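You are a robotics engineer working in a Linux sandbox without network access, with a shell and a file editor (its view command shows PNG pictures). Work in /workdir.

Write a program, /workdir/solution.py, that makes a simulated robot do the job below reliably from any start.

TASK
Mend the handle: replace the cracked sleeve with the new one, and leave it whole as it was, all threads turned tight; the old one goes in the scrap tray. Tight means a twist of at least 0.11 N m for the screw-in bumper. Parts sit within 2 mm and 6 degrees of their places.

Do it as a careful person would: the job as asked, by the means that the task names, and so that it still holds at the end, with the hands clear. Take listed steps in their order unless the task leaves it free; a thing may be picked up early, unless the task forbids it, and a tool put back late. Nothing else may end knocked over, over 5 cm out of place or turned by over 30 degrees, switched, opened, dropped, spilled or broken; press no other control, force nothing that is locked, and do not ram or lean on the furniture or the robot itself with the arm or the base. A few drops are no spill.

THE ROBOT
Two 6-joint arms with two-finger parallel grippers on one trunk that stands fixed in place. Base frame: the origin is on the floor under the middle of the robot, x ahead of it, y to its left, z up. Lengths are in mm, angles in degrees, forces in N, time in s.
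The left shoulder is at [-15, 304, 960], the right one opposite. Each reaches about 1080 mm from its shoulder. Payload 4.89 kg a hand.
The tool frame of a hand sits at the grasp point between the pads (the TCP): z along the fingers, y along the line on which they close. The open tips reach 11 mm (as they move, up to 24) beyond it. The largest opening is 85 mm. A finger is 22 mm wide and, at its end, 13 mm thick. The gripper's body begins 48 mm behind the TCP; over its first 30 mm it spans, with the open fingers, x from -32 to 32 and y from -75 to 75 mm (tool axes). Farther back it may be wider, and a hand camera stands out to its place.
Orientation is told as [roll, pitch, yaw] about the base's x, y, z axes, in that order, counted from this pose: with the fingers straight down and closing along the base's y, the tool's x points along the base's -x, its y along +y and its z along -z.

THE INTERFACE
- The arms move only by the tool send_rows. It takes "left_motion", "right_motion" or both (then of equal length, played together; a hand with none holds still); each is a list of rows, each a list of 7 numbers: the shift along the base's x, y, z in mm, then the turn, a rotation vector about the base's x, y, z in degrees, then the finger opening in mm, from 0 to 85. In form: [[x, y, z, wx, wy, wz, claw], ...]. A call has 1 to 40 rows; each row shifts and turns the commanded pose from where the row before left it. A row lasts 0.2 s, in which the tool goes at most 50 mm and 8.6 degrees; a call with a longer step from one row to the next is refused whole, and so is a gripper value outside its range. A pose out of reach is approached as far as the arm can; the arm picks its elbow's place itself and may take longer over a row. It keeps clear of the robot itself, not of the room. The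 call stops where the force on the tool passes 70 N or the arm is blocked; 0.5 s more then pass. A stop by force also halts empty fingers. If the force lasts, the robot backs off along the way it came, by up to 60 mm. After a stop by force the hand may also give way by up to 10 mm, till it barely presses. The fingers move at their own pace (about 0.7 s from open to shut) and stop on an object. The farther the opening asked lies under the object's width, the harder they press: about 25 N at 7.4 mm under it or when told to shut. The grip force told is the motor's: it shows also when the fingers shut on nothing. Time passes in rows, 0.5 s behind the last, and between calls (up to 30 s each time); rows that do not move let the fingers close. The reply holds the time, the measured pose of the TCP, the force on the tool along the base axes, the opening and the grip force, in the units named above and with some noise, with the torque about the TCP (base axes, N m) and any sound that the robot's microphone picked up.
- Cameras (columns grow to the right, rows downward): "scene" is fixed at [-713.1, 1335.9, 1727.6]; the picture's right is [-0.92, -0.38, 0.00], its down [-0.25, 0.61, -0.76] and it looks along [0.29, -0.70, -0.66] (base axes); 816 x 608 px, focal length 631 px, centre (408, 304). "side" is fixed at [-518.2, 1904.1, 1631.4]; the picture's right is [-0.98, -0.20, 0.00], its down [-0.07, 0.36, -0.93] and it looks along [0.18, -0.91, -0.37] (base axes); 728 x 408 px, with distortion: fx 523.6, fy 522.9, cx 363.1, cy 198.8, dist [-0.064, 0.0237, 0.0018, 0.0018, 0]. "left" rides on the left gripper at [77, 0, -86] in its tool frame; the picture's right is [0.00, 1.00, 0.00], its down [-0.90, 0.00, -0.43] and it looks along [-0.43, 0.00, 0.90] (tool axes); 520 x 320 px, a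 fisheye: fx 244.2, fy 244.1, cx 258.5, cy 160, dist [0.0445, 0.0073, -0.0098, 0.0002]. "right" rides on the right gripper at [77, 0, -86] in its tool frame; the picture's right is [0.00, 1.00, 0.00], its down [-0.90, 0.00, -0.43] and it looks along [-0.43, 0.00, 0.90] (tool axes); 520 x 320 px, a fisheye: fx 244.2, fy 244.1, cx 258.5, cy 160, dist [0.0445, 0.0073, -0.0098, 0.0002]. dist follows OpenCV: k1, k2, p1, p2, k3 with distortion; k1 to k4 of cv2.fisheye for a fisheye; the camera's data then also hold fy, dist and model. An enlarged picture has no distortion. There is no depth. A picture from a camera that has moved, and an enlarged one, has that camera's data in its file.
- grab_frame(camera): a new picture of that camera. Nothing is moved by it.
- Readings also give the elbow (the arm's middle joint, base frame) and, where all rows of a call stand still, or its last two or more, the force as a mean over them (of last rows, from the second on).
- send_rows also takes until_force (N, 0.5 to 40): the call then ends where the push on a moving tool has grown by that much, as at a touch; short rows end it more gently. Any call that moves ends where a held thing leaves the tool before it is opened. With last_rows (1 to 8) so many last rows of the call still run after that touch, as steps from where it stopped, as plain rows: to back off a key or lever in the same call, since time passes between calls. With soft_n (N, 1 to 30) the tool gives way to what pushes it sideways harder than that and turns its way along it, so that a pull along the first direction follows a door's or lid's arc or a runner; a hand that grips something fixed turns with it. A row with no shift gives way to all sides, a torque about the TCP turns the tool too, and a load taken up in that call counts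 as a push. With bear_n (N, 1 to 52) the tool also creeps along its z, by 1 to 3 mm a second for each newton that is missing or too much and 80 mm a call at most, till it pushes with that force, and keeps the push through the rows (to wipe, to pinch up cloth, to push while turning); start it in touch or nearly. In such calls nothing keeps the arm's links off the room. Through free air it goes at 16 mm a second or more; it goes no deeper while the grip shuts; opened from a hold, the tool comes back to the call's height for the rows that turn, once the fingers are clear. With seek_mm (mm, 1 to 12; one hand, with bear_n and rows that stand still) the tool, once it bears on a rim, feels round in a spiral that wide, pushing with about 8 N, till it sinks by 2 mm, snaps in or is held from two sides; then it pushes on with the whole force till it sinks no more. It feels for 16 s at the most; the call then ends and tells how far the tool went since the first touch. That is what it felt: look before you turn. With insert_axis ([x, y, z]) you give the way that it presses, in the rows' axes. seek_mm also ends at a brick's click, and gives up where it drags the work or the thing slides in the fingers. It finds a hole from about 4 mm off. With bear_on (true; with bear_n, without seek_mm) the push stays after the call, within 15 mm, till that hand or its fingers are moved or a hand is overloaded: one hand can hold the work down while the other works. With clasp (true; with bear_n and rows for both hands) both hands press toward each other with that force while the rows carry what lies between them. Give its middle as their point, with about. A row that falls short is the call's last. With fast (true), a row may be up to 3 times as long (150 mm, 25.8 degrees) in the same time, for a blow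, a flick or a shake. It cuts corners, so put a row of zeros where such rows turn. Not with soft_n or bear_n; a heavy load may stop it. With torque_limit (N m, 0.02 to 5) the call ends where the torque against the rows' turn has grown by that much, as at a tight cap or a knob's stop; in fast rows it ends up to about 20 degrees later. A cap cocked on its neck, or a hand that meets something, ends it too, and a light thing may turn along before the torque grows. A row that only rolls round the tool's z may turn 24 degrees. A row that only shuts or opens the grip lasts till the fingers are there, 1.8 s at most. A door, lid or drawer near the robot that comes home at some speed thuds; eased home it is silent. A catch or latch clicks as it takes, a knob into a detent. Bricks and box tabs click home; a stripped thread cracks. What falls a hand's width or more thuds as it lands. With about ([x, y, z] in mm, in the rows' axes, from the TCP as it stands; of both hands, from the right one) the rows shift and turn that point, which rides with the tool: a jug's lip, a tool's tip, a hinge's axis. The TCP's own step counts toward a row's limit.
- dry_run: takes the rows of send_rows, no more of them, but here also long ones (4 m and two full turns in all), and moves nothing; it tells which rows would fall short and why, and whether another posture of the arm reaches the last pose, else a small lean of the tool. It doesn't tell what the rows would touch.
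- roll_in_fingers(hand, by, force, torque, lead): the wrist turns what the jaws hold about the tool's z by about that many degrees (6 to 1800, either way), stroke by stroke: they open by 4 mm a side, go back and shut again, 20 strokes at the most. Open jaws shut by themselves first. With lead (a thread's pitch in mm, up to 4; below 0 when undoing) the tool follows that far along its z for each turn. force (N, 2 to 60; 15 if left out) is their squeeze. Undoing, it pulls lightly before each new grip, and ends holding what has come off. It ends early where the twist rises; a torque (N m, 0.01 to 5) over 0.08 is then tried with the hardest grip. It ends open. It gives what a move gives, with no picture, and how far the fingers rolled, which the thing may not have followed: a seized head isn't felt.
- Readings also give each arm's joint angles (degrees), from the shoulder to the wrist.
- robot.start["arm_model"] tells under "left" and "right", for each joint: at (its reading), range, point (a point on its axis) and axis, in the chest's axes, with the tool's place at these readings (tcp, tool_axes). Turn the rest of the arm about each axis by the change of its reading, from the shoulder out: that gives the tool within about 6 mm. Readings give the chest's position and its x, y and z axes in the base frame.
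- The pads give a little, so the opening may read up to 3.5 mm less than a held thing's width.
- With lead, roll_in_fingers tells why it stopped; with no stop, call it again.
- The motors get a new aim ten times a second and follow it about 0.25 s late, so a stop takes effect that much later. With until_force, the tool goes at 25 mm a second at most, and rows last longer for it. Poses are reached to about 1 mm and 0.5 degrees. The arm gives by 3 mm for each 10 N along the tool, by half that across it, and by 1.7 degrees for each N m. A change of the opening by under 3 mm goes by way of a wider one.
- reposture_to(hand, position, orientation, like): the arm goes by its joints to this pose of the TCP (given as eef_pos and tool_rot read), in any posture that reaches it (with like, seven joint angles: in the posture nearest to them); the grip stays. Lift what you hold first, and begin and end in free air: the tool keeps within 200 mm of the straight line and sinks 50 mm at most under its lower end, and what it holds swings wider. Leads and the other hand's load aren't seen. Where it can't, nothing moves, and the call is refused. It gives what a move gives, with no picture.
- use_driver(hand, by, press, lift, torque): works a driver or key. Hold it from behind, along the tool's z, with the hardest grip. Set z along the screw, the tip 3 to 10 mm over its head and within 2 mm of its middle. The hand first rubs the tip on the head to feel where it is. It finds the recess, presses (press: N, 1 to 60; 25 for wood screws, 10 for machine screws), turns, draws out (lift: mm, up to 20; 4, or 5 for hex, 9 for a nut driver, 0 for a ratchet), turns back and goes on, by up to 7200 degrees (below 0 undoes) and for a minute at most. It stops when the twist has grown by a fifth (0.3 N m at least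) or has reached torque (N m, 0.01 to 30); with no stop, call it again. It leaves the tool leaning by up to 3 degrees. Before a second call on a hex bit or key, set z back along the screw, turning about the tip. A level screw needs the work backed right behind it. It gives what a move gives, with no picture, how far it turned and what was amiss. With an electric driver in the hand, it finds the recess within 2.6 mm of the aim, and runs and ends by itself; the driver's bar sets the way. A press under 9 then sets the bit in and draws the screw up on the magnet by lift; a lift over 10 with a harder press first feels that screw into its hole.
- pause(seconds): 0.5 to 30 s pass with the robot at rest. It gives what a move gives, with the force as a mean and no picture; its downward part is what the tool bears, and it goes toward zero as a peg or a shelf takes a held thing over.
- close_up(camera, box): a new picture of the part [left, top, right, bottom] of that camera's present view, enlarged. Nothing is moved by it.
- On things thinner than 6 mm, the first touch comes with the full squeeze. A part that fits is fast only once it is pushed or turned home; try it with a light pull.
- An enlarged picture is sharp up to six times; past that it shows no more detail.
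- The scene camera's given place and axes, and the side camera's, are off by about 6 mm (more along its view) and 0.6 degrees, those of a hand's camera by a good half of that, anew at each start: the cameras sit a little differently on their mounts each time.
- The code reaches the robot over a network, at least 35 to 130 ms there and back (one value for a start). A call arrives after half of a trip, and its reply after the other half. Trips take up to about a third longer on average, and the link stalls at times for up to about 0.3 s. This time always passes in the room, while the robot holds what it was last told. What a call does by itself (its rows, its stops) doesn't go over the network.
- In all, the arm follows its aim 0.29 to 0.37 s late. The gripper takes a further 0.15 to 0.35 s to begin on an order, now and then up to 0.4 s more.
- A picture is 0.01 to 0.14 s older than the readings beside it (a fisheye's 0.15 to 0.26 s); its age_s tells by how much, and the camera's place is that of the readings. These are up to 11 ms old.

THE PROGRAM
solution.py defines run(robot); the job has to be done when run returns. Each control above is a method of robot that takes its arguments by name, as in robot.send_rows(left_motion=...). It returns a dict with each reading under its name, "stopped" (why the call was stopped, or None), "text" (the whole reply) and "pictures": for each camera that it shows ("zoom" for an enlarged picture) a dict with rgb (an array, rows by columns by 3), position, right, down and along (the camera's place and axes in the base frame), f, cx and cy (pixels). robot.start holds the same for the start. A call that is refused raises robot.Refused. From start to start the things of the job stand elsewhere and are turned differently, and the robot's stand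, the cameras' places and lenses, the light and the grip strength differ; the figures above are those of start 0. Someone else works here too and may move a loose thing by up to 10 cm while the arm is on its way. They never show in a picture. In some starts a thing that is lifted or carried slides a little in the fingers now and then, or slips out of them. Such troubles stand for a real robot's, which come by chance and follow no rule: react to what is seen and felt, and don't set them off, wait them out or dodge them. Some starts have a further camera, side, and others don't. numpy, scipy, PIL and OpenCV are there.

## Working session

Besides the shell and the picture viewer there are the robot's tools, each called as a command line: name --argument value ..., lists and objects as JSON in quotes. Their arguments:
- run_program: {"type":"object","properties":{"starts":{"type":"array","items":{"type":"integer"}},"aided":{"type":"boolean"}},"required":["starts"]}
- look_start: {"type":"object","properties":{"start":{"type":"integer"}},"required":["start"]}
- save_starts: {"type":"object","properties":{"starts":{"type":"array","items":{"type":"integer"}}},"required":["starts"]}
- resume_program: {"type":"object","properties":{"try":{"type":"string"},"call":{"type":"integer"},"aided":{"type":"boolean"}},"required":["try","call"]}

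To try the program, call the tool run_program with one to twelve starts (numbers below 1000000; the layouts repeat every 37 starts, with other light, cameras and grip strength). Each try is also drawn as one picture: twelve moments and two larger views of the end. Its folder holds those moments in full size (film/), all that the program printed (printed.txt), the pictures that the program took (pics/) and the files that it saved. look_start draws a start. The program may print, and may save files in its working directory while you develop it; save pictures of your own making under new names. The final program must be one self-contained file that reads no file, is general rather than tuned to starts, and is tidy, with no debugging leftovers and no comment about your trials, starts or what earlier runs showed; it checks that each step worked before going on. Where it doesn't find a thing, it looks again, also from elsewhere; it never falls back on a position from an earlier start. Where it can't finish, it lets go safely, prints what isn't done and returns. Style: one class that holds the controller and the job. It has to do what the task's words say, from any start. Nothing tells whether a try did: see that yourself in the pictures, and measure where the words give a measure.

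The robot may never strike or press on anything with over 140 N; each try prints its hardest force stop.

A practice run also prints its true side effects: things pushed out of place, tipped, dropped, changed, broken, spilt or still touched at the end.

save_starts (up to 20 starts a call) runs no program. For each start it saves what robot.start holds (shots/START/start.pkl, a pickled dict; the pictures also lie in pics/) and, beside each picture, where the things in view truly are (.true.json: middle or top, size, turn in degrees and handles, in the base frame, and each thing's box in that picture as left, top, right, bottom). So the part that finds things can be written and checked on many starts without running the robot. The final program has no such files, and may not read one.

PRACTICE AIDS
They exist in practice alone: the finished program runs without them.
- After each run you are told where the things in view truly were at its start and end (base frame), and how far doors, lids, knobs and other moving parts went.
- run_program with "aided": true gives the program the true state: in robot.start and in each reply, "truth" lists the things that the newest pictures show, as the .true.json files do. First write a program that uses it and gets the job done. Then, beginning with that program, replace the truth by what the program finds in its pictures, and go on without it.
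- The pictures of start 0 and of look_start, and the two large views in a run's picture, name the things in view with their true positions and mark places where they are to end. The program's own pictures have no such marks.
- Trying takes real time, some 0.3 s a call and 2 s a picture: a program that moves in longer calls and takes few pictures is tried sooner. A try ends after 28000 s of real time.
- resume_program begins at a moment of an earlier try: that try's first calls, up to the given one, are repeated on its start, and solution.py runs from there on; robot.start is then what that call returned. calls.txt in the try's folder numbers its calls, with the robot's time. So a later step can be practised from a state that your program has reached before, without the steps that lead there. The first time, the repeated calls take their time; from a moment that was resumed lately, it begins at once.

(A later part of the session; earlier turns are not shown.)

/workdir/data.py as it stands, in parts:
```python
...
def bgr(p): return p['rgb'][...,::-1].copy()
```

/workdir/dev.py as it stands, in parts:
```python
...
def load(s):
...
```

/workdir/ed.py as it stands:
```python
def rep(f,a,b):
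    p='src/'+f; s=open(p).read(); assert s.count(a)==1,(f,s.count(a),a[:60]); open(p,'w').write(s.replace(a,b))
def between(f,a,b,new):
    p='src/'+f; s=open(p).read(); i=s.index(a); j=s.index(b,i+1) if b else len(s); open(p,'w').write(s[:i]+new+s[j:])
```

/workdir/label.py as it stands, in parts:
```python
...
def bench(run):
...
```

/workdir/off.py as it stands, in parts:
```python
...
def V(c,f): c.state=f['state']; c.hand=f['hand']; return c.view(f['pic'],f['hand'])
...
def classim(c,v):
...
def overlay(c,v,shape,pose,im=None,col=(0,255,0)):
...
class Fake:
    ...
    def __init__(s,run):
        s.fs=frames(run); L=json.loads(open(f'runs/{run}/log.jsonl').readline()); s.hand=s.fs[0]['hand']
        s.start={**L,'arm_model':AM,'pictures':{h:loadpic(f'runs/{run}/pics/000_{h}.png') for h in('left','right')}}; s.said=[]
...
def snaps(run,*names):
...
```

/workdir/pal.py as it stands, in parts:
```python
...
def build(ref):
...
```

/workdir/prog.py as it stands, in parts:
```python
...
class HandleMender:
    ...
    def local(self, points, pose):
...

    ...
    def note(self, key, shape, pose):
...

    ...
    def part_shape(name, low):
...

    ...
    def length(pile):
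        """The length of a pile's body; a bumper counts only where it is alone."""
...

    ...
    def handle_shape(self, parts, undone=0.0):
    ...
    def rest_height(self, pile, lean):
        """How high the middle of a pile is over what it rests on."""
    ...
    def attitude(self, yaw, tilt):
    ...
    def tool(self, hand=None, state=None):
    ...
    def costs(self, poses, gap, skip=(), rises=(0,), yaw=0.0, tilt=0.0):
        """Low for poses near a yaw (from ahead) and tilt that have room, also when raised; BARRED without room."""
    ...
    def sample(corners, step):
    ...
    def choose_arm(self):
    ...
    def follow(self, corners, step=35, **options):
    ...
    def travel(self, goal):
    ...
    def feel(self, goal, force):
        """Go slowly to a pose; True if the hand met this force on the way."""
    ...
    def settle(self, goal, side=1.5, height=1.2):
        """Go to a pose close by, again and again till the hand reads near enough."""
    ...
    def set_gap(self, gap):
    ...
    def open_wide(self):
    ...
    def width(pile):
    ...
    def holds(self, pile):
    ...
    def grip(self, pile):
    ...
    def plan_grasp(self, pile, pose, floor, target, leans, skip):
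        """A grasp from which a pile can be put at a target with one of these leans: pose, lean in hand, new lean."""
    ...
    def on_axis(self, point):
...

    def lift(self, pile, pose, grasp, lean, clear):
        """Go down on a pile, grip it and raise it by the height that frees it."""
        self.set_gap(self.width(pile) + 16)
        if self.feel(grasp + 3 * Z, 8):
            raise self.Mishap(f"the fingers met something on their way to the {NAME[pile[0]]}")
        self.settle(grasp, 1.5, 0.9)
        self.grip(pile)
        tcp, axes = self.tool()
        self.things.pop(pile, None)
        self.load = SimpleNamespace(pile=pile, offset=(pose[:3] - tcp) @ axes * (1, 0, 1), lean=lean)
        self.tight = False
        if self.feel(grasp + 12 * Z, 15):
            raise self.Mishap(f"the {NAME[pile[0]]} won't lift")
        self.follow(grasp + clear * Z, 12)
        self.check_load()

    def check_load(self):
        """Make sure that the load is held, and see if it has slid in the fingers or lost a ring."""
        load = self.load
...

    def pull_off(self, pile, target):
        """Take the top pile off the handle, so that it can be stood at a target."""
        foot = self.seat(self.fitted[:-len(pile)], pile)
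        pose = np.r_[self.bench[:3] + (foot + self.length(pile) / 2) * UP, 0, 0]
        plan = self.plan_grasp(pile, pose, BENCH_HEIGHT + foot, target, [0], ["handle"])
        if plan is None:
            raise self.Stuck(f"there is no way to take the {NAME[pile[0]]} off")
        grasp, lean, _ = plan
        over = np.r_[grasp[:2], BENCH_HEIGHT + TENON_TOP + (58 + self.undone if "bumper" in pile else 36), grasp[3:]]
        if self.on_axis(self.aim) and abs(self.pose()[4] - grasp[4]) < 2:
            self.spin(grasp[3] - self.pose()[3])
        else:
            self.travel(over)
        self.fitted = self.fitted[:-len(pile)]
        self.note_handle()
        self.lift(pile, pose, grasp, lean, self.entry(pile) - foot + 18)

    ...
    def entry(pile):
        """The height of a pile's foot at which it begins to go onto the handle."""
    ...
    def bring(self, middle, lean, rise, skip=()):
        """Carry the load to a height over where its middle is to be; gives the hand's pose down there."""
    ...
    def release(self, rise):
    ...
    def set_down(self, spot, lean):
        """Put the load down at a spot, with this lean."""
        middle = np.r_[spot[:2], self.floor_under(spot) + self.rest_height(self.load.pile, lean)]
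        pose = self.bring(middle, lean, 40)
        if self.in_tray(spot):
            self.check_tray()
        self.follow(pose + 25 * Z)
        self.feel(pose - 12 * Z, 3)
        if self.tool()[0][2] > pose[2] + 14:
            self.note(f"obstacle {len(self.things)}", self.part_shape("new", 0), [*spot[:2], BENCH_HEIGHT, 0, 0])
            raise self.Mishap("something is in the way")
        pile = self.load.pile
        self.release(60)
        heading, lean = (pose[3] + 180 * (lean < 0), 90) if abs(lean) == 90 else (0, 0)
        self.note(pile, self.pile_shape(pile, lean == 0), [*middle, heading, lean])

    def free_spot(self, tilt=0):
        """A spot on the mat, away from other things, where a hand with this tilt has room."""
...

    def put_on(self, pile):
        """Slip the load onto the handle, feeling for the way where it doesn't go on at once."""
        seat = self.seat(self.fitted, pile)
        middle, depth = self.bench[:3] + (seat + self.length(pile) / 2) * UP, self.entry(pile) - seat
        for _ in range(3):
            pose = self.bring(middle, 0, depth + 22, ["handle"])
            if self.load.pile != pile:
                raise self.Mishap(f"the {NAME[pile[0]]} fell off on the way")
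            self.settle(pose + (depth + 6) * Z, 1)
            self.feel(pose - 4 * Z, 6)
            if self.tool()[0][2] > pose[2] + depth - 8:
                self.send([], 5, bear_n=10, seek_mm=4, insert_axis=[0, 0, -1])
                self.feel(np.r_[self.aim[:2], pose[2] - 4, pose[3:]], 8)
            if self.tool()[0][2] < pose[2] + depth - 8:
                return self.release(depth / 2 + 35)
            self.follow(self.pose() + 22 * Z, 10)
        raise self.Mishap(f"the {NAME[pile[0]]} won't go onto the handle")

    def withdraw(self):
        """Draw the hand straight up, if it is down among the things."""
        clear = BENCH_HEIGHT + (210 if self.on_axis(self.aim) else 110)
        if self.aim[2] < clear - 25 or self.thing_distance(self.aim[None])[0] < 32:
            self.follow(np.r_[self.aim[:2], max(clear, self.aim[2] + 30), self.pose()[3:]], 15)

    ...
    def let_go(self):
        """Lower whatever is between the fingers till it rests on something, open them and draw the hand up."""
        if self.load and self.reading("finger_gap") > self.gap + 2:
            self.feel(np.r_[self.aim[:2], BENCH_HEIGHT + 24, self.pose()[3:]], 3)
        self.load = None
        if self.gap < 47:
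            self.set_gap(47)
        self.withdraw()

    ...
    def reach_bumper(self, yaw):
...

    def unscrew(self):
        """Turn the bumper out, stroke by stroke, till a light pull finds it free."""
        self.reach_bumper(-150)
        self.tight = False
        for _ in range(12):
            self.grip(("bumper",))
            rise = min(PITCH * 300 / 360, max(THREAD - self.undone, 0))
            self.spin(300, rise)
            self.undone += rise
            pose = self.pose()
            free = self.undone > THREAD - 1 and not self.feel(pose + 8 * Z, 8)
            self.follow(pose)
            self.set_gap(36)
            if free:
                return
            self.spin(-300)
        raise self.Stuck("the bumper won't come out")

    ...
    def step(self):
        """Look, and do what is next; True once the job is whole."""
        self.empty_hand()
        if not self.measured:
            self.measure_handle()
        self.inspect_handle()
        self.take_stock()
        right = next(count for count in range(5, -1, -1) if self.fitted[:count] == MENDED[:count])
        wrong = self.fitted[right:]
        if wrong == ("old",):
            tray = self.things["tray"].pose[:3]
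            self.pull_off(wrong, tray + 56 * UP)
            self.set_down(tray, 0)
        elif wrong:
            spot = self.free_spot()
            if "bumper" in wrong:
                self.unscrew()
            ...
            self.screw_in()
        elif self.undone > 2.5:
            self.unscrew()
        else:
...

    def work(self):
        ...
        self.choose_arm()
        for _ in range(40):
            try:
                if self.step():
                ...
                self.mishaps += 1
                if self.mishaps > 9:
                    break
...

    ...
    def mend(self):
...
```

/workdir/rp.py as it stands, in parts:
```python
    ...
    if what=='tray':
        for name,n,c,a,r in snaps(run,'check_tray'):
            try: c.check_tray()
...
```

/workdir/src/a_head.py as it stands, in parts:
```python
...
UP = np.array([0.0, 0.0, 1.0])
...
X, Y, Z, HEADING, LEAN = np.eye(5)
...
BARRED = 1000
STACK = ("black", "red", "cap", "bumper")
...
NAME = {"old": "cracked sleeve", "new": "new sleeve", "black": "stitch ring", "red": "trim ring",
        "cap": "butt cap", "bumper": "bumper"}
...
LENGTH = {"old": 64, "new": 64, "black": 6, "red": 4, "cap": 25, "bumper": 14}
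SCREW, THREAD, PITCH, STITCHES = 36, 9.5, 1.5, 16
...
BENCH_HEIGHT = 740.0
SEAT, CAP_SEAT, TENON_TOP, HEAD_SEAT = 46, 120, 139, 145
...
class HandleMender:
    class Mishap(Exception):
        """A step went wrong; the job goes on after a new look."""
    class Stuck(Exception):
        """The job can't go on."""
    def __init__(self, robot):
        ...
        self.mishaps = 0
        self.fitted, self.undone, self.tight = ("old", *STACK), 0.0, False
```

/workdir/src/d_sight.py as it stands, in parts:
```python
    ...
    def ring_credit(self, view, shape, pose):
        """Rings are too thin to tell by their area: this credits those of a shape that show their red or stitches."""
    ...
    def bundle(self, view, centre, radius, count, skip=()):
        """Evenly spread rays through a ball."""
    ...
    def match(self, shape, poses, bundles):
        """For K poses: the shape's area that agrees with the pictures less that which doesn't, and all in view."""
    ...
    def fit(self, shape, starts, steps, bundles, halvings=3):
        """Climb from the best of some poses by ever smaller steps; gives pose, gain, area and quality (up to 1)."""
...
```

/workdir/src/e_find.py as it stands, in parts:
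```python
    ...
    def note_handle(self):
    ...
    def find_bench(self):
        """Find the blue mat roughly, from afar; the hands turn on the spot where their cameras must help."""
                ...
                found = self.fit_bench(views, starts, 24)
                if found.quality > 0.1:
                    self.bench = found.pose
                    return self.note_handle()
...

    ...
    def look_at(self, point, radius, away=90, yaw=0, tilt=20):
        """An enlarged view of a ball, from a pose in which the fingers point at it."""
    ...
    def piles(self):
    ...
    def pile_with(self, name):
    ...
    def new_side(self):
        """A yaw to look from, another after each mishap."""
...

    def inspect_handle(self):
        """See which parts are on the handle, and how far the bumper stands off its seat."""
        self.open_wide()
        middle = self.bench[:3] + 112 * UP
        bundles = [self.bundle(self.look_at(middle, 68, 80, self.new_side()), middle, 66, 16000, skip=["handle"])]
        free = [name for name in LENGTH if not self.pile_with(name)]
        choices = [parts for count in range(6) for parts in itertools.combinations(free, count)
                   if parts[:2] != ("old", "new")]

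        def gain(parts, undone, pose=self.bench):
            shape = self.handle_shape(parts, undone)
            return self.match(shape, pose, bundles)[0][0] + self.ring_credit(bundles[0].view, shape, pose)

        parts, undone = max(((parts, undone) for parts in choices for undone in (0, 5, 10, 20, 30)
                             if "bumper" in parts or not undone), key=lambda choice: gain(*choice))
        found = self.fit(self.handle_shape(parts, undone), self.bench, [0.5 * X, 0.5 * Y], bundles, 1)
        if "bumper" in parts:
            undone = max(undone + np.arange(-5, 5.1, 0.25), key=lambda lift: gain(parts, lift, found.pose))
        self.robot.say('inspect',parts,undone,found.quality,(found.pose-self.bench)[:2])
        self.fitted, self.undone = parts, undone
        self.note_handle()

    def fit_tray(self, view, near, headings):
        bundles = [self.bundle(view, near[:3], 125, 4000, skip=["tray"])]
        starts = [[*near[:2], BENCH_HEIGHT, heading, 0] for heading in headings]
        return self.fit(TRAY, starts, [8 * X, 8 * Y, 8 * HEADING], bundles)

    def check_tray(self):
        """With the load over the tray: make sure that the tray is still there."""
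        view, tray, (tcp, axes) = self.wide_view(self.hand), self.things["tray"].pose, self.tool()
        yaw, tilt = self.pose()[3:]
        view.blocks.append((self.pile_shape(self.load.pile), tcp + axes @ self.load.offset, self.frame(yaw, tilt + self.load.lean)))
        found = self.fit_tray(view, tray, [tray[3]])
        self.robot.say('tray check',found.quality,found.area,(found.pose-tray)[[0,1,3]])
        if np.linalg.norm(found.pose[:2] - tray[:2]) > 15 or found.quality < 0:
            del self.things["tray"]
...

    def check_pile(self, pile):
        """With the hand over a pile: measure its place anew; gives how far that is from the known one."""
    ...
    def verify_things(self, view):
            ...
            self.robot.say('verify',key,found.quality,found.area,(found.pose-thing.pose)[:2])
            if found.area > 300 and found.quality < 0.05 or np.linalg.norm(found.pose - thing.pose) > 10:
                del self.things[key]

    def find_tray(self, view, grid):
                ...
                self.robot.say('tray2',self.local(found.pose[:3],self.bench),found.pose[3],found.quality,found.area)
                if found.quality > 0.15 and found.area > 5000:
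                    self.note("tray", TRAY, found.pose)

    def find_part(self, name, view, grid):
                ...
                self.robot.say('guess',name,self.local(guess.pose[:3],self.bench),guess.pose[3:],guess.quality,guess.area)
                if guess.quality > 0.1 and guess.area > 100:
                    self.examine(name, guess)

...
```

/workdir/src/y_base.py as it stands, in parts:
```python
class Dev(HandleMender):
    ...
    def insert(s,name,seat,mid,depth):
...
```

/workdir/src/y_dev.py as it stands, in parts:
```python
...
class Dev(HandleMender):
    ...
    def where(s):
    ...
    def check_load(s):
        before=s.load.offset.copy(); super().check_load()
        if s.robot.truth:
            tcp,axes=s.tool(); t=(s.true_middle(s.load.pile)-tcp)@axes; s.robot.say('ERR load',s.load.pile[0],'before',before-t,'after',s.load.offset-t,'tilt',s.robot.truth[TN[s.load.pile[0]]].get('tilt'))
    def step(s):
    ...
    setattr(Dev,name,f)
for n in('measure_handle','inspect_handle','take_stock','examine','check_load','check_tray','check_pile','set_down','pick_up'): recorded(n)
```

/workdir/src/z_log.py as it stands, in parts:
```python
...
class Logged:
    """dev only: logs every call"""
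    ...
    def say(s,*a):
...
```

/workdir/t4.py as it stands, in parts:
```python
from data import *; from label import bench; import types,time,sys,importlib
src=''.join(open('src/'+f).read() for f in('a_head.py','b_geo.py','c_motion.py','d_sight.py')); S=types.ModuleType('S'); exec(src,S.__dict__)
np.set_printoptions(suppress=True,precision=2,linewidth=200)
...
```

```bash
cd /workdir && cat > /tmp/p1.py <<'EOF'
import sys; sys.path.insert(0,'/workdir')
from ed import *
between('f_job.py','    def lift(self','    def pull_off(','''    def close_on(self, pile, grasp):
        self.set_gap(self.width(pile) + 16)
        if self.aim[2] > grasp[2] + 6 and self.feel(grasp + 3 * Z, 8):
            raise self.Mishap(f"the fingers met something on their way to the {NAME[pile[0]]}")
        self.settle(grasp, 1.5, 0.9)
        self.grip(pile)

    def lift(self, pile, pose, grasp, lean, clear):
        """Go down on a pile, grip it and raise it by the height that frees it."""
        self.close_on(pile, grasp)
        tcp, axes = self.tool()
        self.things.pop(pile, None)
        self.load = SimpleNamespace(pile=pile, offset=(pose[:3] - tcp) @ axes * (1, 0, 1), lean=lean)
        if self.feel(grasp + 12 * Z, 15):
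            raise self.Mishap(f"the {NAME[pile[0]]} won't lift")
        self.follow(grasp + clear * Z, 12)
        self.check_load()

    def check_load(self):
        if not self.holds(self.load.pile):
            raise self.Mishap(f"the {NAME[self.load.pile[0]]} slipped out of the fingers")

    def square_up(self, pile, grasp):
        """Squeeze a pile across the way of its grasp, to bring its parts in line; gives how far that moved it."""
        for turn in (90, -90):
            sweep = self.sample(np.array([grasp, grasp + turn * HEADING]), 10)
            if self.costs(sweep, 47, [pile], (0, 55)).max() < BARRED:
                self.follow(np.r_[self.aim, sweep[-1, 3:]])
                self.close_on(pile, sweep[-1])
                tcp, axes = self.tool()
                self.set_gap(47)
                self.follow(grasp + 8 * Z)
                return np.r_[axes[:, 1] * (axes[:, 1] @ (tcp - grasp[:3])), 0, 0]
        return 0

    def pick_up(self, pile, target, leans):
        """Pick up a loose pile so that it can be put at a target; gives its lean there, None if that can't be."""
        for _ in range(3):
            pose = self.things[pile].pose
            floor = pose[2] - self.rest_height(pile, pose[4])
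            plan = self.plan_grasp(pile, pose, floor, target, leans, [pile])
            if plan is None:
                return None
            grasp, lean, new_lean = plan
            over = grasp + 55 * Z
            if np.linalg.norm(self.pose() - over) > 12:
                self.set_gap(65)
                self.travel(over)
            shift = self.check_pile(pile)
            if np.linalg.norm(shift) < 8:
                if len(pile) > 1 and pose[4] == 0 and abs(grasp[4]) < 1:
                    shift = shift + self.square_up(pile, grasp + shift)
                self.lift(pile, pose + shift, grasp + shift, lean, 45)
                return new_lean
        raise self.Mishap(f"the {NAME[pile[0]]} isn't where it was")

''')
rep('f_job.py','''        self.check_load()
        pose[4] = lean - self.load.lean
        pose[:3] = middle - self.attitude(*pose[3:]) @ self.load.offset
''','''        self.check_load()
''')
rep('f_job.py','''        self.follow(pose + 25 * Z)
        self.feel(pose - 12 * Z, 3)
        if self.tool()[0][2] > pose[2] + 14:
            self.note(f"obstacle {len(self.things)}", self.part_shape("new", 0), [*spot[:2], BENCH_HEIGHT, 0, 0])
            raise self.Mishap("something is in the way")
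''','''        self.feel(pose - 8 * Z, 3)
        self.robot.say('set down',self.tool()[0][2]-pose[2])
''')
between('f_job.py','    def put_on(self','    def withdraw(','''    def seek(self, lowest):
        """Feel round on a rim till the load sinks in, and go on down."""
        self.send([], 5, bear_n=10, seek_mm=4, insert_axis=[0, 0, -1])
        self.feel(np.r_[self.aim[:2], lowest, self.pose()[3:]], 8)

    def put_on(self, pile):
        """Slip the load onto the handle. Where it doesn't go home at once, feel for the way and go in again."""
        seat = self.seat(self.fitted, pile)
        middle, depth = self.bench[:3] + (seat + self.length(pile) / 2) * UP, self.entry(pile) - seat
        pose = self.bring(middle, 0, depth + 22, ["handle"])
        for tries_left in (3, 2, 1, 0):
            self.settle(pose + (depth + 12) * Z, 1, 2)
            self.feel(pose - 4 * Z, 6)
            self.robot.say('put on',pile[0],self.tool()[0][2]-pose[2])
            if self.tool()[0][2] > pose[2] + depth / 2:
                self.seek(pose[2] - 4)
                self.robot.say('sought',self.tool()[0]-pose[:3])
            self.check_load()
            short = self.tool()[0][2] - pose[2]
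            if short < (4 if "bumper" in pile and tries_left else depth / 2):
                return self.release(depth / 2 + 35)
            if short < depth - 3:
                pose[:2] = self.tool()[0][:2]
            self.follow(np.r_[self.aim[:2], pose[2] + depth + 12, pose[3:]], 10)
        raise self.Mishap(f"the {NAME[pile[0]]} won't go onto the handle")

''')
rep('f_job.py','''            self.feel(np.r_[self.aim[:2], BENCH_HEIGHT + 24, self.pose()[3:]], 3)
''','''            self.feel(np.r_[self.aim[:2], BENCH_HEIGHT + 24, self.pose()[3:]], 3)
            if self.on_axis(self.aim):
                self.seek(BENCH_HEIGHT + SEAT + 24)
''')
rep('f_job.py','''        self.fitted = self.fitted[:-len(pile)]
''','''        self.fitted, self.tight = self.fitted[:-len(pile)], False
''')
rep('f_job.py','''    def unscrew(self):''','''    def straighten_bumper(self):
        """Squeeze the head from two sides, so that a screw that stands beside its hole drops in."""
        grasp = np.r_[self.bench[:3] + (TENON_TOP + SCREW + LENGTH["bumper"] + 9) * UP, self.ahead, 0]
        self.travel(grasp + 22 * Z)
        for turn in (-45, 45, -45):
            self.follow(grasp + turn * HEADING)
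            self.set_gap(24)
            self.set_gap(65)

    def unscrew(self):''')
rep('f_job.py','''        if wrong == ("old",):''','''        if self.undone > THREAD + 6:
            self.straighten_bumper()
        elif wrong == ("old",):''')
rep('f_job.py','elif self.undone > 2.5:','elif self.undone > 3:')
between('e_find.py','    def inspect_handle(self','    def fit_tray(','''    def inspect_handle(self):
        """See which parts are on the handle, and how far the bumper stands off its seat."""
        self.open_wide()
        middle = self.bench[:3] + 116 * UP
        view = self.look_at(middle, 72, 84, self.new_side())
        bundles = [self.bundle(view, middle, 70, 16000, skip=["handle"])]

        def gain(parts, undone, pose=self.bench):
            shape = self.handle_shape(parts, undone)
            return self.match(shape, pose, bundles)[0][0] + self.ring_credit(view, shape, pose)

        choices = [(parts, undone) for count in range(6) for parts in itertools.combinations(LENGTH, count)
                   for undone in (0, 5, 10, 20, 30)[:5 if "bumper" in parts else 1] if parts[:2] != ("old", "new")]
        parts, undone = max(choices, key=lambda choice: gain(*choice))
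        found = self.fit(self.handle_shape(parts, undone), self.bench, [0.5 * X, 0.5 * Y], bundles, 1)
        if "bumper" in parts:
            undone = max(undone + np.arange(-5, 5.1, 0.25), key=lambda lift: gain(parts, lift, found.pose))
            self.seated = undone if self.seated is None else self.seated
            undone -= self.seated
        elif "cap" in parts:
            askew = [[*(self.bench[:3] + (TENON_TOP + 3) * UP), heading, lean] for heading in range(0, 360, 30) for lean in (10, 20)]
            gains, areas = self.match(self.part_shape("bumper", SCREW - 3), np.array(askew), bundles)
            self.robot.say('askew',np.max(gains/areas),areas[np.argmax(gains/areas)])
            if np.any((gains > 0.5 * areas) & (areas > 150)):
                parts, undone = (*parts, "bumper"), 30
        self.robot.say('inspect',parts,undone,found.quality,(found.pose-self.bench)[:2])
        self.fitted, self.undone = parts, undone
        self.note_handle()
        for pile in self.piles():
            if not set(pile).isdisjoint(parts):
                del self.things[pile]

''')
rep('a_head.py',"        self.fitted, self.undone, self.tight","        self.seated = None\n        self.fitted, self.undone, self.tight")
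rep('e_find.py','found.area > 300 and found.quality < 0.05 or','found.area > 300 and found.quality < 0.25 or')
rep('e_find.py','if found.quality > 0.15 and found.area > 5000','if found.quality > 0.3 and found.area > 5000')
rep('e_find.py','if found.quality > 0.1:\n                x, y','if found.quality > 0.2:\n                x, y')
rep('e_find.py','or found.quality < 0:','or found.quality < 0.2:')
rep('e_find.py','guess.quality > 0.1 and','guess.quality > 0.2 and')
rep('f_job.py','self.mishaps > 9','self.mishaps > 14')
rep('f_job.py','for _ in range(40):\n            try','for _ in range(60):\n            try')
rep('y_dev.py',"""        before=s.load.offset.copy(); super().check_load()
""","""        super().check_load()
""")
rep('y_dev.py',"'before',before-t,'after',","")
rep('y_dev.py',"'check_load','check_tray'","'check_tray'")
EOF
python /tmp/p1.py && cat > src/y_drop.py <<'EOF'

# dev only: repeated deliberate drops to practise the recovery
import time
class Drop(Dev):
    armed=None; drops=0
    def send(s,steps,rest=2,**o):
        if s.armed is not None and s.load and len(steps) and s.robot.tag in('lift','put_on','set_down') and (not o or s.robot.tag=='lift'):
            d=np.cumsum(np.linalg.norm(np.asarray(steps)[:,:3],axis=1))
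            if d[-1]>s.armed:
                k=int(np.argmax(d>s.armed)); s.armed=None; s.drops+=1; g=s.gap
                steps=np.asarray(steps); rows=[[*map(float,st),float(g)] for st in steps[:k]]+[[*map(float,st*0.5),float(g+13)] for st in steps[k:k+1]]+[[0]*6+[float(g+13)]]*3+[[0]*6+[float(g)]]*2
                s.state=s.robot.send_rows(**{s.hand+'_motion':rows}); s.aim,s.aim_axes=s.tool(); s.robot.say('DROP',s.load.pile[0],'at',s.local(s.aim,s.bench).round())
                raise s.Mishap('test drop')
            s.armed-=d[-1]
        return super().send(steps,rest,**o)
    def unscrew(s):
        if s.undone>7 and s.drops: return s.reach_bumper(0)
        super().unscrew()
    def work(s):
        rng=np.random.default_rng(int(abs(s.robot.start['left_eef_pos'][0])*10)+SEED)
        s.find_bench(); s.choose_arm(); s.round=0; steps=0
        while True:
            try:
                steps+=1
                if steps>25: raise s.Stuck('steps')
                s.step()
            except s.Mishap as m:
                s.mishaps+=1
                if s.mishaps>7: raise s.Stuck('too much')
    def screw_in(s):
        s.robot.say('WHOLE',s.round,s.where()); s.round+=1; s.mishaps=0
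        if s.round>ROUNDS: raise s.Stuck('all rounds done')
        s.robot.tag='pull_off'; s.drops+=1; spot=s.free_spot(); s.reach_bumper(0)
        mode=s.rng.choice(MODES)
        if mode=='off': s.armed=s.rng.uniform(15,75)
        s.pull_off(STACK,spot); s.set_down(spot,0)
        if mode=='on': s.armed=s.rng.uniform(15,75)
class Drop2(Drop):
    def work(s):
        s.rng=np.random.default_rng(int(abs(s.robot.start['left_eef_pos'][0])*10)+SEED)
        s.find_bench(); s.choose_arm(); s.round=0; steps=0; last=0
        while True:
            try:
                steps=steps+1 if s.round==last else 0; last=s.round
                if steps>22: raise s.Stuck('steps')
                s.step()
            except s.Mishap as m:
                s.mishaps+=1
                if s.mishaps>6: raise s.Stuck('too much')
SEED=1; ROUNDS=4; MODES=['off','on']
def run(robot):
    Drop2(Logged(robot)).mend()
EOF
cat > build.sh <<'EOF'
#!/bin/bash
# build.sh [dev parts]
cd /workdir; cat src/a_head.py src/b_geo.py src/c_motion.py src/d_sight.py src/e_find.py src/f_job.py > prog.py
if [ -n "$1" ]; then sed '/^def run(robot)/,$d' prog.py | cat - src/z_log.py $(for p in "$@"; do echo src/$p; done) > solution.py; else grep -v "self.robot.say(" prog.py > solution.py; fi
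python -m py_compile solution.py
EOF
./build.sh y_dev.py y_drop.py; python rp.py '018_start[36]' inspect 2>&1 | tail -3
```

```text
3 5:0.86/-0.5 1:0.76 0:0.62 1:0.82 5:0.89/-9.5 5:0.89/-0.5
6 5:0.84/-0.5 1:0.73 0:0.64 1:0.76 BAD152('new', 'black', 'red', 'cap')('new', 'black', 'red', 'cap', 'bumper')4:0.82/-25.5 5:0.76/-9.5 5:0.77/-0.5
```

```bash
cd /workdir && cat > /tmp/t.py <<'EOF'
import sys; sys.path.insert(0,'/workdir')
from off import *
for name,n,c,a,r in snaps('018_start6','inspect_handle'):
    if n==152:
        c.inspect_handle(); print(r.said); v=V(c,r.f); im=bgr(v.picture)
        for h,l,col in((-15,19,(0,255,0)),):
            overlay(c,v,c.part_shape('bumper',33),[*(c.bench[:3]+[0,0,142]),h+180,l],im,col)
        overlay(c,v,c.handle_shape(('new','black','red','cap')),c.bench,im,(0,255,255))
        cv2.imwrite('v/a.png',np.hstack([im,classim(c,v)]))
EOF
python /tmp/t.py
```

```text
['askew -0.02 365.6', "inspect ('new', 'black', 'red', 'cap') 0 0.82 [1.5, -0.5]"]
```

View /workdir/v/a.png

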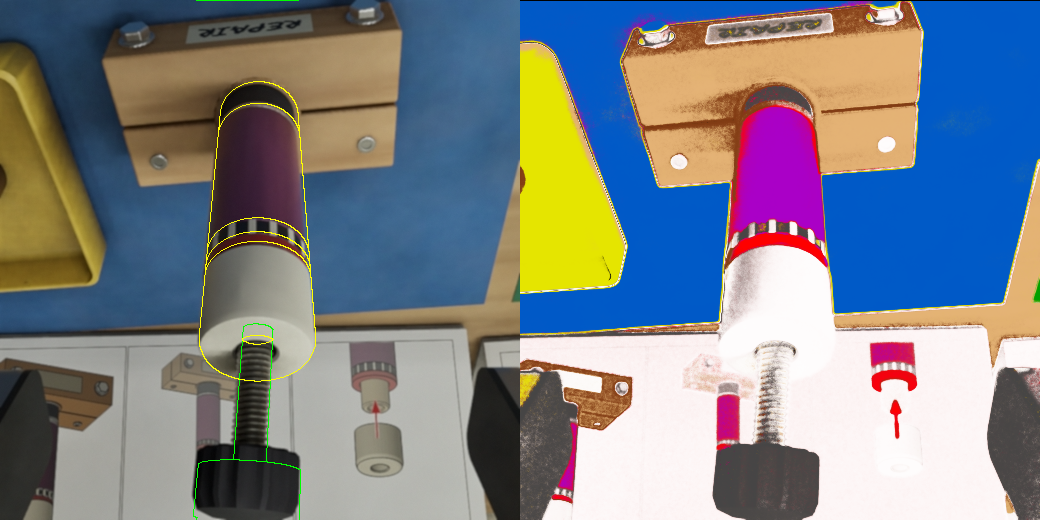

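```bash
cd /workdir && cat > /tmp/p1.py <<'EOF'
import sys; sys.path.insert(0,'/workdir')
from ed import *
between('e_find.py','        elif "cap" in parts:\n','        self.robot.say(\'inspect\'','''        elif "cap" in parts and not self.pile_with("bumper") and self.bumper_askew():
            parts, undone = (*parts, "bumper"), 30
''')
rep('e_find.py','    def fit_tray(','''    def bumper_askew(self):
        """Whether the bumper stands on the tenon's top, beside its hole."""
        head = self.bench[:3] + (TENON_TOP + SCREW + 5) * UP
        bundles = [self.bundle(self.look_at(head, 45, 80, self.new_side()), head, 43, 4000)]
        poses = [[*head[:2], BENCH_HEIGHT + TENON_TOP, heading, lean] for heading in range(0, 360, 30) for lean in (8, 18)]
        gain, area = self.match(self.part_shape("bumper", SCREW)[:2], np.array(poses), bundles)
        self.robot.say('askew',np.max(gain/area),area[np.argmax(gain/area)])
        return np.any((gain > 0.5 * area) & (area > 200))

    def fit_tray(''')
EOF
python /tmp/p1.py && ./build.sh y_dev.py y_drop.py
```

```text
(no output)
```

run_program --starts '[1,2,13,14,15,16]' --aided true

```text
start 1: the program ran to its end; ended at 518 s after 244 calls; force stops 2, the hardest at 70 N; side effects: none; picture: runs/019_start1/film.png
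truly, at the start (base frame, mm): sleeve middle [852.0, 138.0, 772.0], turned -81.0 degrees; cream butt cap middle [844.0, 264.0, 872.0], turned -45.0 degrees; screw-in bumper middle [844.0, 264.0, 875.0], turned -45.0 degrees; cracked sleeve middle [844.0, 264.0, 818.0], turned -45.0 degrees; scrap tray top [964.0, 186.0, 744.0], turned -45.0 degrees; nickel joint pin middle [583.0, 341.0, 788.0], turned -45.0 degrees; cream joint collar middle [468.0, 455.0, 766.0], turned -45.0 degrees; black joint ring middle [506.0, 417.0, 760.0], turned -45.0 degrees; brass joint ring middle [544.0, 379.0, 760.0], turned -45.0 degrees; red joint protector middle [621.0, 303.0, 774.0], turned -45.0 degrees; joint parts board middle [525.0, 398.0, 755.0], turned -45.0 degrees; purple stitch ring middle [430.0, 494.0, 761.0], turned -45.0 degrees
truly, at the end (base frame, mm): sleeve middle [844.0, 264.0, 818.0], turned -85.0 degrees; black stitch ring middle [844.0, 264.0, 853.0], turned -47.0 degrees; red trim ring middle [844.0, 264.0, 858.0], turned -47.0 degrees; cream butt cap middle [844.0, 264.0, 872.0], turned -47.0 degrees; screw-in bumper middle [844.0, 264.0, 884.0], turned -171.0 degrees; cracked sleeve middle [963.0, 183.0, 776.0], turned -45.0 degrees; scrap tray top [964.0, 186.0, 744.0], turned -45.0 degrees; scrap tray middle [964.0, 186.0, 754.0], turned -45.0 degrees; red joint protector middle [621.0, 303.0, 774.0], turned -45.0 degrees; nickel joint pin middle [583.0, 341.0, 788.0], turned -45.0 degrees; handle leaflet middle [1104.0, 370.0, 873.0], turned -47.0 degrees; brass joint ring middle [544.0, 379.0, 760.0], turned -45.0 degrees
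Giving up, as all rounds done. Not done: the bumper isn't tightened.

start 2: the program ran to its end; ended at 754 s after 361 calls; force stops 0; side effects: none; picture: runs/019_start2/film.png
truly, at the start (base frame, mm): sleeve middle [926.0, -356.0, 772.0], turned 112.0 degrees; cream butt cap middle [783.0, -310.0, 872.0], turned -90.0 degrees; screw-in bumper middle [783.0, -310.0, 875.0], turned -90.0 degrees; cracked sleeve middle [783.0, -310.0, 818.0], turned -90.0 degrees; scrap tray top [697.0, -398.0, 744.0], turned -50.0 degrees
truly, at the end (base frame, mm): sleeve middle [783.0, -310.0, 818.0], turned 111.0 degrees; black stitch ring middle [973.0, -242.0, 756.0], turned 42.0 degrees; red trim ring middle [973.0, -401.0, 742.0], turned -71.0 degrees; cream butt cap middle [934.0, -300.0, 755.0], turned -78.0 degrees; screw-in bumper middle [929.0, -301.0, 755.0], turned 103.0 degrees; cracked sleeve middle [699.0, -396.0, 776.0], turned -30.0 degrees; scrap tray top [697.0, -398.0, 744.0], turned -50.0 degrees; red joint protector middle [653.0, -125.0, 774.0], turned -90.0 degrees; scrap tray middle [697.0, -398.0, 754.0], turned -50.0 degrees; nickel joint pin middle [653.0, -71.0, 788.0], turned -90.0 degrees; handle leaflet middle [1089.0, -416.0, 873.0], turned -87.0 degrees; brass joint ring middle [653.0, -17.0, 760.0], turned -90.0 degrees; pin joint leaflet middle [1067.0, 25.0, 873.0], turned -90.0 degrees; joint parts board middle [653.0, 10.0, 755.0], turned -90.0 degrees; black joint ring middle [653.0, 37.0, 760.0], turned -90.0 degrees
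Giving up, as too much. Not done: the cracked sleeve isn't in the tray; the stitch ring isn't fitted; the trim ring isn't fitted; the butt cap isn't fitted; the bumper isn't fitted; the bumper isn't tightened.

start 13: the program ran to its end; ended at 1286 s after 657 calls; force stops 0; side effects: none; picture: runs/019_start13/film.png
truly, at the start (base frame, mm): sleeve middle [804.0, 112.0, 772.0], turned -174.0 degrees; black stitch ring middle [773.0, 334.0, 853.0], turned -45.0 degrees; cream butt cap middle [773.0, 334.0, 872.0], turned -45.0 degrees; screw-in bumper middle [773.0, 334.0, 875.0], turned -45.0 degrees; cracked sleeve middle [773.0, 334.0, 818.0], turned -45.0 degrees; scrap tray top [868.0, 366.0, 744.0], turned -134.0 degrees; nickel joint pin middle [512.0, 412.0, 788.0], turned -45.0 degrees; cream joint collar middle [397.0, 526.0, 766.0], turned -45.0 degrees; black joint ring middle [436.0, 488.0, 760.0], turned -45.0 degrees; brass joint ring middle [474.0, 450.0, 760.0], turned -45.0 degrees; joint parts board middle [455.0, 469.0, 755.0], turned -45.0 degrees; purple stitch ring middle [359.0, 564.0, 761.0], turned -45.0 degrees; red joint protector middle [550.0, 373.0, 774.0], turned -45.0 degrees; blue chalk box middle [296.0, 663.0, 751.0], turned -37.0 degrees; green tip tin middle [363.0, 730.0, 748.0], turned -51.0 degrees
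truly, at the end (base frame, mm): sleeve middle [773.0, 334.0, 818.0], turned -174.0 degrees; black stitch ring middle [773.0, 334.0, 853.0], turned -41.0 degrees; red trim ring middle [773.0, 334.0, 858.0], turned -41.0 degrees; cream butt cap middle [773.0, 334.0, 872.0], turned -41.0 degrees; screw-in bumper middle [773.0, 334.0, 884.0], turned -167.0 degrees; cracked sleeve middle [872.0, 366.0, 776.0], turned -56.0 degrees; scrap tray top [868.0, 366.0, 744.0], turned -134.0 degrees; scrap tray middle [868.0, 366.0, 754.0], turned -134.0 degrees; red joint protector middle [550.0, 373.0, 774.0], turned -45.0 degrees; nickel joint pin middle [512.0, 412.0, 788.0], turned -45.0 degrees; handle leaflet middle [1047.0, 466.0, 873.0], turned -45.0 degrees; brass joint ring middle [474.0, 450.0, 760.0], turned -45.0 degrees
Giving up, as all rounds done. Not done: the bumper isn't tightened.

start 14: the program ran to its end; ended at 911 s after 471 calls; force stops 0; side effects: none; picture: runs/019_start14/film.png
truly, at the start (base frame, mm): sleeve middle [565.0, -422.0, 772.0], turned 158.0 degrees; black stitch ring middle [683.0, -360.0, 853.0], turned -90.0 degrees; cream butt cap middle [683.0, -360.0, 872.0], turned -90.0 degrees; screw-in bumper middle [683.0, -360.0, 875.0], turned -90.0 degrees; cracked sleeve middle [683.0, -360.0, 818.0], turned -90.0 degrees; scrap tray top [713.0, -500.0, 744.0], turned -90.0 degrees; nickel joint pin middle [553.0, -121.0, 788.0], turned -90.0 degrees; brass joint ring middle [553.0, -67.0, 760.0], turned -90.0 degrees; red joint protector middle [553.0, -175.0, 774.0], turned -90.0 degrees; black joint ring middle [553.0, -13.0, 760.0], turned -90.0 degrees; cream joint collar middle [553.0, 41.0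, 766.0], turned -90.0 degrees; joint parts board middle [553.0, -40.0, 755.0], turned -90.0 degrees; purple stitch ring middle [553.0, 95.0, 761.0], turned -90.0 degrees; blue chalk box middle [578.0, 210.0, 751.0], turned -82.0 degrees
truly, at the end (base frame, mm): sleeve middle [683.0, -360.0, 818.0], turned 157.0 degrees; black stitch ring middle [683.0, -360.0, 853.0], turned -82.0 degrees; red trim ring middle [683.0, -360.0, 858.0], turned -142.0 degrees; cream butt cap middle [683.0, -360.0, 872.0], turned -140.0 degrees; screw-in bumper middle [683.0, -360.0, 884.0], turned 138.0 degrees; cracked sleeve middle [714.0, -499.0, 776.0], turned -164.0 degrees; scrap tray top [713.0, -500.0, 744.0], turned -90.0 degrees; scrap tray middle [713.0, -500.0, 754.0], turned -90.0 degrees; nickel joint pin middle [553.0, -121.0, 788.0], turned -90.0 degrees; brass joint ring middle [553.0, -67.0, 760.0], turned -90.0 degrees; red joint protector middle [553.0, -175.0, 774.0], turned -90.0 degrees; black joint ring middle [553.0, -13.0, 760.0], turned -90.0 degrees; cream joint collar middle [553.0, 41.0, 766.0], turned -90.0 degrees; joint parts board middle [553.0, -40.0, 755.0], turned -90.0 degrees; purple stitch ring middle [553.0, 95.0, 761.0], turned -90.0 degrees; handle leaflet middle [1002.0, -460.0, 873.0], turned -87.0 degrees
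Giving up, as all rounds done. Not done: the bumper isn't tightened.

start 15: the program ran to its end; ended at 518 s after 247 calls; force stops 2, the hardest at 70 N; side effects: none; picture: runs/019_start15/film.png
truly, at the start (base frame, mm): sleeve middle [952.0, 109.0, 772.0], turned 54.0 degrees; black stitch ring middle [879.0, 299.0, 853.0], turned -45.0 degrees; cream butt cap middle [879.0, 299.0, 872.0], turned -45.0 degrees; screw-in bumper middle [879.0, 299.0, 875.0], turned -45.0 degrees; cracked sleeve middle [879.0, 299.0, 818.0], turned -45.0 degrees; scrap tray top [815.0, 162.0, 744.0], turned 168.0 degrees; nickel joint pin middle [618.0, 376.0, 788.0], turned -45.0 degrees; brass joint ring middle [580.0, 414.0, 760.0], turned -45.0 degrees; black joint ring middle [542.0, 453.0, 760.0], turned -45.0 degrees; cream joint collar middle [503.0, 491.0, 766.0], turned -45.0 degrees; red joint protector middle [656.0, 338.0, 774.0], turned -45.0 degrees; joint parts board middle [561.0, 433.0, 755.0], turned -45.0 degrees; purple stitch ring middle [465.0, 529.0, 761.0], turned -45.0 degrees
truly, at the end (base frame, mm): sleeve middle [879.0, 299.0, 818.0], turned 50.0 degrees; black stitch ring middle [879.0, 299.0, 853.0], turned -48.0 degrees; red trim ring middle [879.0, 299.0, 858.0], turned -45.0 degrees; cream butt cap middle [878.0, 299.0, 872.0], turned -46.0 degrees; screw-in bumper middle [879.0, 299.0, 884.0], turned -166.0 degrees; cracked sleeve middle [817.0, 157.0, 776.0], turned -44.0 degrees; scrap tray top [815.0, 162.0, 744.0], turned 169.0 degrees; scrap tray middle [815.0, 162.0, 754.0], turned 169.0 degrees; red joint protector middle [656.0, 338.0, 774.0], turned -45.0 degrees; nickel joint pin middle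 [618.0, 376.0, 788.0], turned -45.0 degrees; brass joint ring middle [580.0, 414.0, 760.0], turned -45.0 degrees; joint parts board middle [561.0, 433.0, 755.0], turned -45.0 degrees; black joint ring middle [542.0, 453.0, 760.0], turned -45.0 degrees
Giving up, as all rounds done. Not done: the bumper isn't tightened.

start 16: the program ran to its end; ended at 1108 s after 462 calls; force stops 0; side effects: none; picture: runs/019_start16/film.png
truly, at the start (base frame, mm): sleeve middle [694.0, 230.0, 772.0], turned -20.0 degrees; black stitch ring middle [844.0, 264.0, 853.0], turned -45.0 degrees; cream butt cap middle [844.0, 264.0, 872.0], turned -45.0 degrees; screw-in bumper middle [844.0, 264.0, 875.0], turned -45.0 degrees; cracked sleeve middle [844.0, 264.0, 818.0], turned -45.0 degrees; scrap tray top [937.0, 128.0, 744.0], turned -139.0 degrees; nickel joint pin middle [583.0, 341.0, 788.0], turned -45.0 degrees; black joint ring middle [506.0, 417.0, 760.0], turned -45.0 degrees; cream joint collar middle [468.0, 455.0, 766.0], turned -45.0 degrees; brass joint ring middle [544.0, 379.0, 760.0], turned -45.0 degrees; red joint protector middle [621.0, 303.0, 774.0], turned -45.0 degrees; joint parts board middle [525.0, 398.0, 755.0], turned -45.0 degrees; purple stitch ring middle [430.0, 494.0, 761.0], turned -45.0 degrees
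truly, at the end (base frame, mm): sleeve middle [844.0, 264.0, 818.0], turned -20.0 degrees; black stitch ring middle [844.0, 264.0, 853.0], turned -45.0 degrees; red trim ring middle [764.0, 171.0, 742.0], turned -42.0 degrees; cream butt cap middle [762.0, 175.0, 759.0], turned 3.0 degrees; screw-in bumper middle [762.0, 172.0, 757.0], turned 177.0 degrees; cracked sleeve middle [939.0, 129.0, 776.0], turned -45.0 degrees; scrap tray top [937.0, 128.0, 744.0], turned -139.0 degrees; red joint protector middle [621.0, 303.0, 774.0], turned -45.0 degrees; scrap tray middle [937.0, 128.0, 754.0], turned -139.0 degrees; nickel joint pin middle [583.0, 341.0, 788.0], turned -45.0 degrees; brass joint ring middle [544.0, 379.0, 760.0], turned -45.0 degrees; joint parts board middle [525.0, 398.0, 755.0], turned -45.0 degrees; black joint ring middle [506.0, 417.0, 760.0], turned -45.0 degrees; handle leaflet middle [1104.0, 380.0, 873.0], turned -49.0 degrees; cream joint collar middle [468.0, 455.0, 766.0], turned -45.0 degrees
Giving up, as too much. Not done: the trim ring isn't fitted; the butt cap isn't fitted; the bumper isn't fitted; the bumper isn't tightened.
```

```bash
cd /workdir; cat > ev.py <<'EOF'
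# ev.py runpat [regex] : compact say lines
import sys,json,re,glob
pat=sys.argv[2] if len(sys.argv)>2 else 'DROP|MISHAP|WHOLE'; lo,hi=(map(int,sys.argv[3].split('-')) if len(sys.argv)>3 else (0,99999))
for d in sorted(glob.glob('runs/'+sys.argv[1]),key=lambda r:int(r.split('start')[1])):
    print('==',d[5:])
    for l in map(json.loads,open(d+'/log.jsonl')):
        if 'say' in l and re.search(pat,l['say']) and lo<=l['n']<=hi:
            s=l['say']; s=re.sub(r'new\[-?[01], -?[01], 78\]/0 ','',s); s=re.sub(r'old\[[-\d, ]+ 36\]/0 ','',s); s=re.sub(r'(black|red|cap)\[-?[01], -?[01], (113|118|132)\]/0 ?','',s)
            s=re.sub(r"stopped in row \d+ .(left|right) hand.: |; the commanded pose is now the measured one|\.0\b|'",'',s).replace(', ',',')
            print(l['n'],s[:230])
EOF
python ev.py '019*'
```

```text
== 019_start1
150 WHOLE 0 bumper[1,0,144]/0
161 DROP black at [-2,-1,164]
161 MISHAP lift test drop tcp [-2,-1,164] 30 cap[0,-1,133]/0 bumper[1,0,144]/0
163 MISHAP empty_hand the held thing left the tool tcp [-1,1,216] 21.6 bumper[1,0,144]/0
170 WHOLE 1 bumper[1,0,144]/0
184 MISHAP lift the force on the tool passed its limit at 70 N (the readings are from after the stop) tcp [-1,1,150] 30 red[0,0,127]/0 cap[0,0,142]/0 bumper[1,0,144]/0
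195 WHOLE 2 bumper[1,0,144]/0
209 DROP black at [1,1,176]
209 MISHAP lift test drop tcp [1,1,176] 25.4 bumper[1,0,144]/0
220 WHOLE 3 bumper[1,0,144]/0
233 MISHAP lift the force on the tool passed its limit at 70 N (the readings are from after the stop) tcp [1,0,146] 30 black[0,0,122]/0 red[0,0,127]/0 cap[0,0,142]/0 bumper[1,0,144]/0
244 WHOLE 4 bumper[1,0,144]/0
== 019_start2
155 WHOLE 0 bumper[1,0,144]/0
171 DROP black at [15,-1,181]
171 MISHAP set_down test drop tcp [15,-1,181] 22.5 black[183,65,16]/88 red[191,-89,2]/180 cap[151,12,15]/90 bumper[146,11,15]/94
202 MISHAP take_stock the trim ring is not to be seen tcp [58,61,270] 85.3 black[190,70,16]/100 red[191,-89,2]/180 cap[151,12,15]/90 bumper[146,11,15]/94
234 MISHAP take_stock the trim ring is not to be seen tcp [60,59,270] 85.3 black[190,70,16]/100 red[191,-89,2]/180 cap[151,12,15]/90 bumper[146,11,15]/94
264 MISHAP take_stock the trim ring is not to be seen tcp [59,59,269] 85.3 black[190,70,16]/100 red[191,-89,2]/180 cap[151,12,15]/90 bumper[146,11,15]/94
295 MISHAP take_stock the trim ring is not to be seen tcp [58,60,270] 85.3 black[190,70,16]/100 red[191,-89,2]/180 cap[151,12,15]/90 bumper[146,11,15]/94
329 MISHAP take_stock the trim ring is not to be seen tcp [61,61,268] 85.3 black[190,70,16]/100 red[191,-89,2]/180 cap[151,12,15]/90 bumper[146,11,15]/94
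361 MISHAP take_stock the trim ring is not to be seen tcp [60,61,268] 85.3 black[190,70,16]/100 red[191,-89,2]/180 cap[151,12,15]/90 bumper[146,11,15]/94
== 019_start13
142 MISHAP lift the stitch ring slipped out of the fingers tcp [-119,-0,70] 25.7 black[-119,0,3]/0 red[-119,0,8]/0 cap[-119,0,22]/0 bumper[-119,1,34]/2
181 WHOLE 0 bumper[0,-1,144]/0
219 DROP black at [-119,-0,64]
219 MISHAP lift test drop tcp [-119,-0,64] 25.6 black[-120,0,3]/0 red[-120,0,8]/0 cap[-120,0,22]/0 bumper[-119,1,26]/0
262 WHOLE 1 bumper[0,-1,144]/0
300 DROP black at [-121,3,53]
300 MISHAP lift test drop tcp [-121,3,53] 30.1 black[-121,1,3]/0 red[-121,1,8]/0 cap[-120,1,22]/0 bumper[-121,1,26]/0
347 WHOLE 2 bumper[0,-1,144]/0
388 DROP black at [-118,1,42]
388 MISHAP lift test drop tcp [-118,1,42] 30.5 black[-118,1,3]/0 red[-118,1,8]/0 cap[-118,1,23]/0 bumper[-118,1,26]/0
429 WHOLE 3 bumper[0,-1,144]/0
467 DROP black at [-114,4,85]
467 MISHAP put_on test drop tcp [-114,4,85] 22.5 black[-116,1,3]/0 red[-116,1,8]/0 cap[-110,4,22]/0 bumper[-112,4,26]/7
502 MISHAP take_stock the stitch ring is not to be seen tcp [-182,113,101] 85 black[-116,1,3]/0 red[-116,1,8]/0 cap[-110,4,22]/0 bumper[-112,4,26]/7
546 MISHAP take_stock the trim ring is not to be seen tcp [-112,46,98] 85 black[-116,1,3]/0 red[-116,1,8]/0 cap[-110,4,22]/0 bumper[-112,4,26]/7
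582 MISHAP take_stock the stitch ring is not to be seen tcp [-181,-79,101] 85 black[-116,1,3]/0 red[-116,1,8]/0 cap[-110,4,22]/0 bumper[-112,4,26]/7
620 MISHAP take_stock the trim ring is not to be seen tcp [-184,115,101] 85 black[-116,1,3]/0 red[-116,1,8]/0 cap[-110,4,22]/0 bumper[-112,4,26]/7
657 WHOLE 4 bumper[0,-1,144]/0
== 019_start14
155 WHOLE 0 bumper[0,1,144]/0
194 DROP black at [-120,0,63]
194 MISHAP lift test drop tcp [-120,0,63] 25.9 black[-123,4,3]/0 red[-124,2,8]/0 cap[-121,3,22]/0 bumper[-121,3,26]/7
235 WHOLE 1 bumper[0,1,144]/0
272 DROP black at [-122,-1,40]
272 MISHAP lift test drop tcp [-122,-1,40] 30.7 black[-120,0,3]/0 red[-120,0,8]/0 cap[-120,0,23]/0 bumper[-120,1,26]/0
315 WHOLE 2 bumper[0,1,144]/0
353 DROP black at [-116,3,84]
353 MISHAP put_on test drop tcp [-116,3,84] 21.7 black[-117,2,3]/0 red[-117,2,8]/0 cap[-117,2,22]/0 bumper[-116,1,26]/0
394 WHOLE 3 bumper[0,1,144]/0
432 DROP black at [-114,2,83]
432 MISHAP put_on test drop tcp [-114,2,83] 21.6 black[-112,5,3]/0 red[-112,5,8]/0 cap[-113,3,22]/0 bumper[-114,3,26]/2
471 WHOLE 4 bumper[0,1,144]/0
== 019_start15
158 WHOLE 0 bumper[0,0,144]/0
169 DROP black at [-1,-0,192]
169 MISHAP set_down test drop tcp [-1,-0,192] 21.4 bumper[0,0,144]/0
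176 WHOLE 1 bumper[0,0,144]/0
186 DROP black at [1,0,164]
186 MISHAP lift test drop tcp [1,0,164] 29.8 red[0,0,118]/1 cap[1,1,133]/1 bumper[0,0,144]/0
188 MISHAP empty_hand the held thing left the tool tcp [3,-0,207] 22.4 bumper[0,0,144]/0
197 WHOLE 2 bumper[0,0,144]/0
210 MISHAP lift the force on the tool passed its limit at 70 N (the readings are from after the stop) tcp [-0,1,163] 30 cap[0,0,142]/0 bumper[0,0,144]/0
221 WHOLE 3 bumper[0,0,144]/0
234 MISHAP lift the force on the tool passed its limit at 70 N (the readings are from after the stop) tcp [0,1,158] 29.8 red[0,0,134]/3 cap[-1,1,149]/2 bumper[-1,1,151]/2
247 WHOLE 4 bumper[0,0,144]/0
== 019_start16
155 WHOLE 0 bumper[0,-1,144]/0
205 MISHAP take_stock the stitch ring is not to be seen tcp [138,-169,94] 85 black[-108,15,3]/0 red[-123,-5,6]/14 cap[-141,-30,15]/90 bumper[-144,-33,15]/95
239 MISHAP take_stock the stitch ring is not to be seen tcp [-142,-4,101] 85 black[-108,15,3]/0 red[-123,-5,6]/14 cap[-141,-30,15]/90 bumper[-144,-33,15]/95
277 MISHAP take_stock the stitch ring is not to be seen tcp [-205,15,99] 85 black[-108,15,3]/0 red[-123,-5,6]/14 cap[-141,-30,15]/90 bumper[-144,-33,15]/95
313 MISHAP take_stock the stitch ring is not to be seen tcp [-129,-29,102] 85 black[-108,15,3]/0 red[-123,-5,6]/14 cap[-141,-30,15]/90 bumper[-144,-33,15]/95
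338 DROP black at [-106,14,52]
338 MISHAP lift test drop tcp [-106,14,52] 22.2 black[-106,15,5]/8 red[-123,-8,2]/0 cap[-141,-30,15]/90 bumper[-144,-33,15]/95
410 MISHAP put_on the trim ring wont go onto the handle tcp [-2,1,176] 30 red[-123,-8,2]/0 cap[-5,-2,166]/90 bumper[-10,-6,167]/104
456 MISHAP put_on the trim ring wont go onto the handle tcp [-2,1,176] 30.1 red[-123,-8,2]/0 cap[-4,-1,166]/90 bumper[-9,-6,166]/104
```

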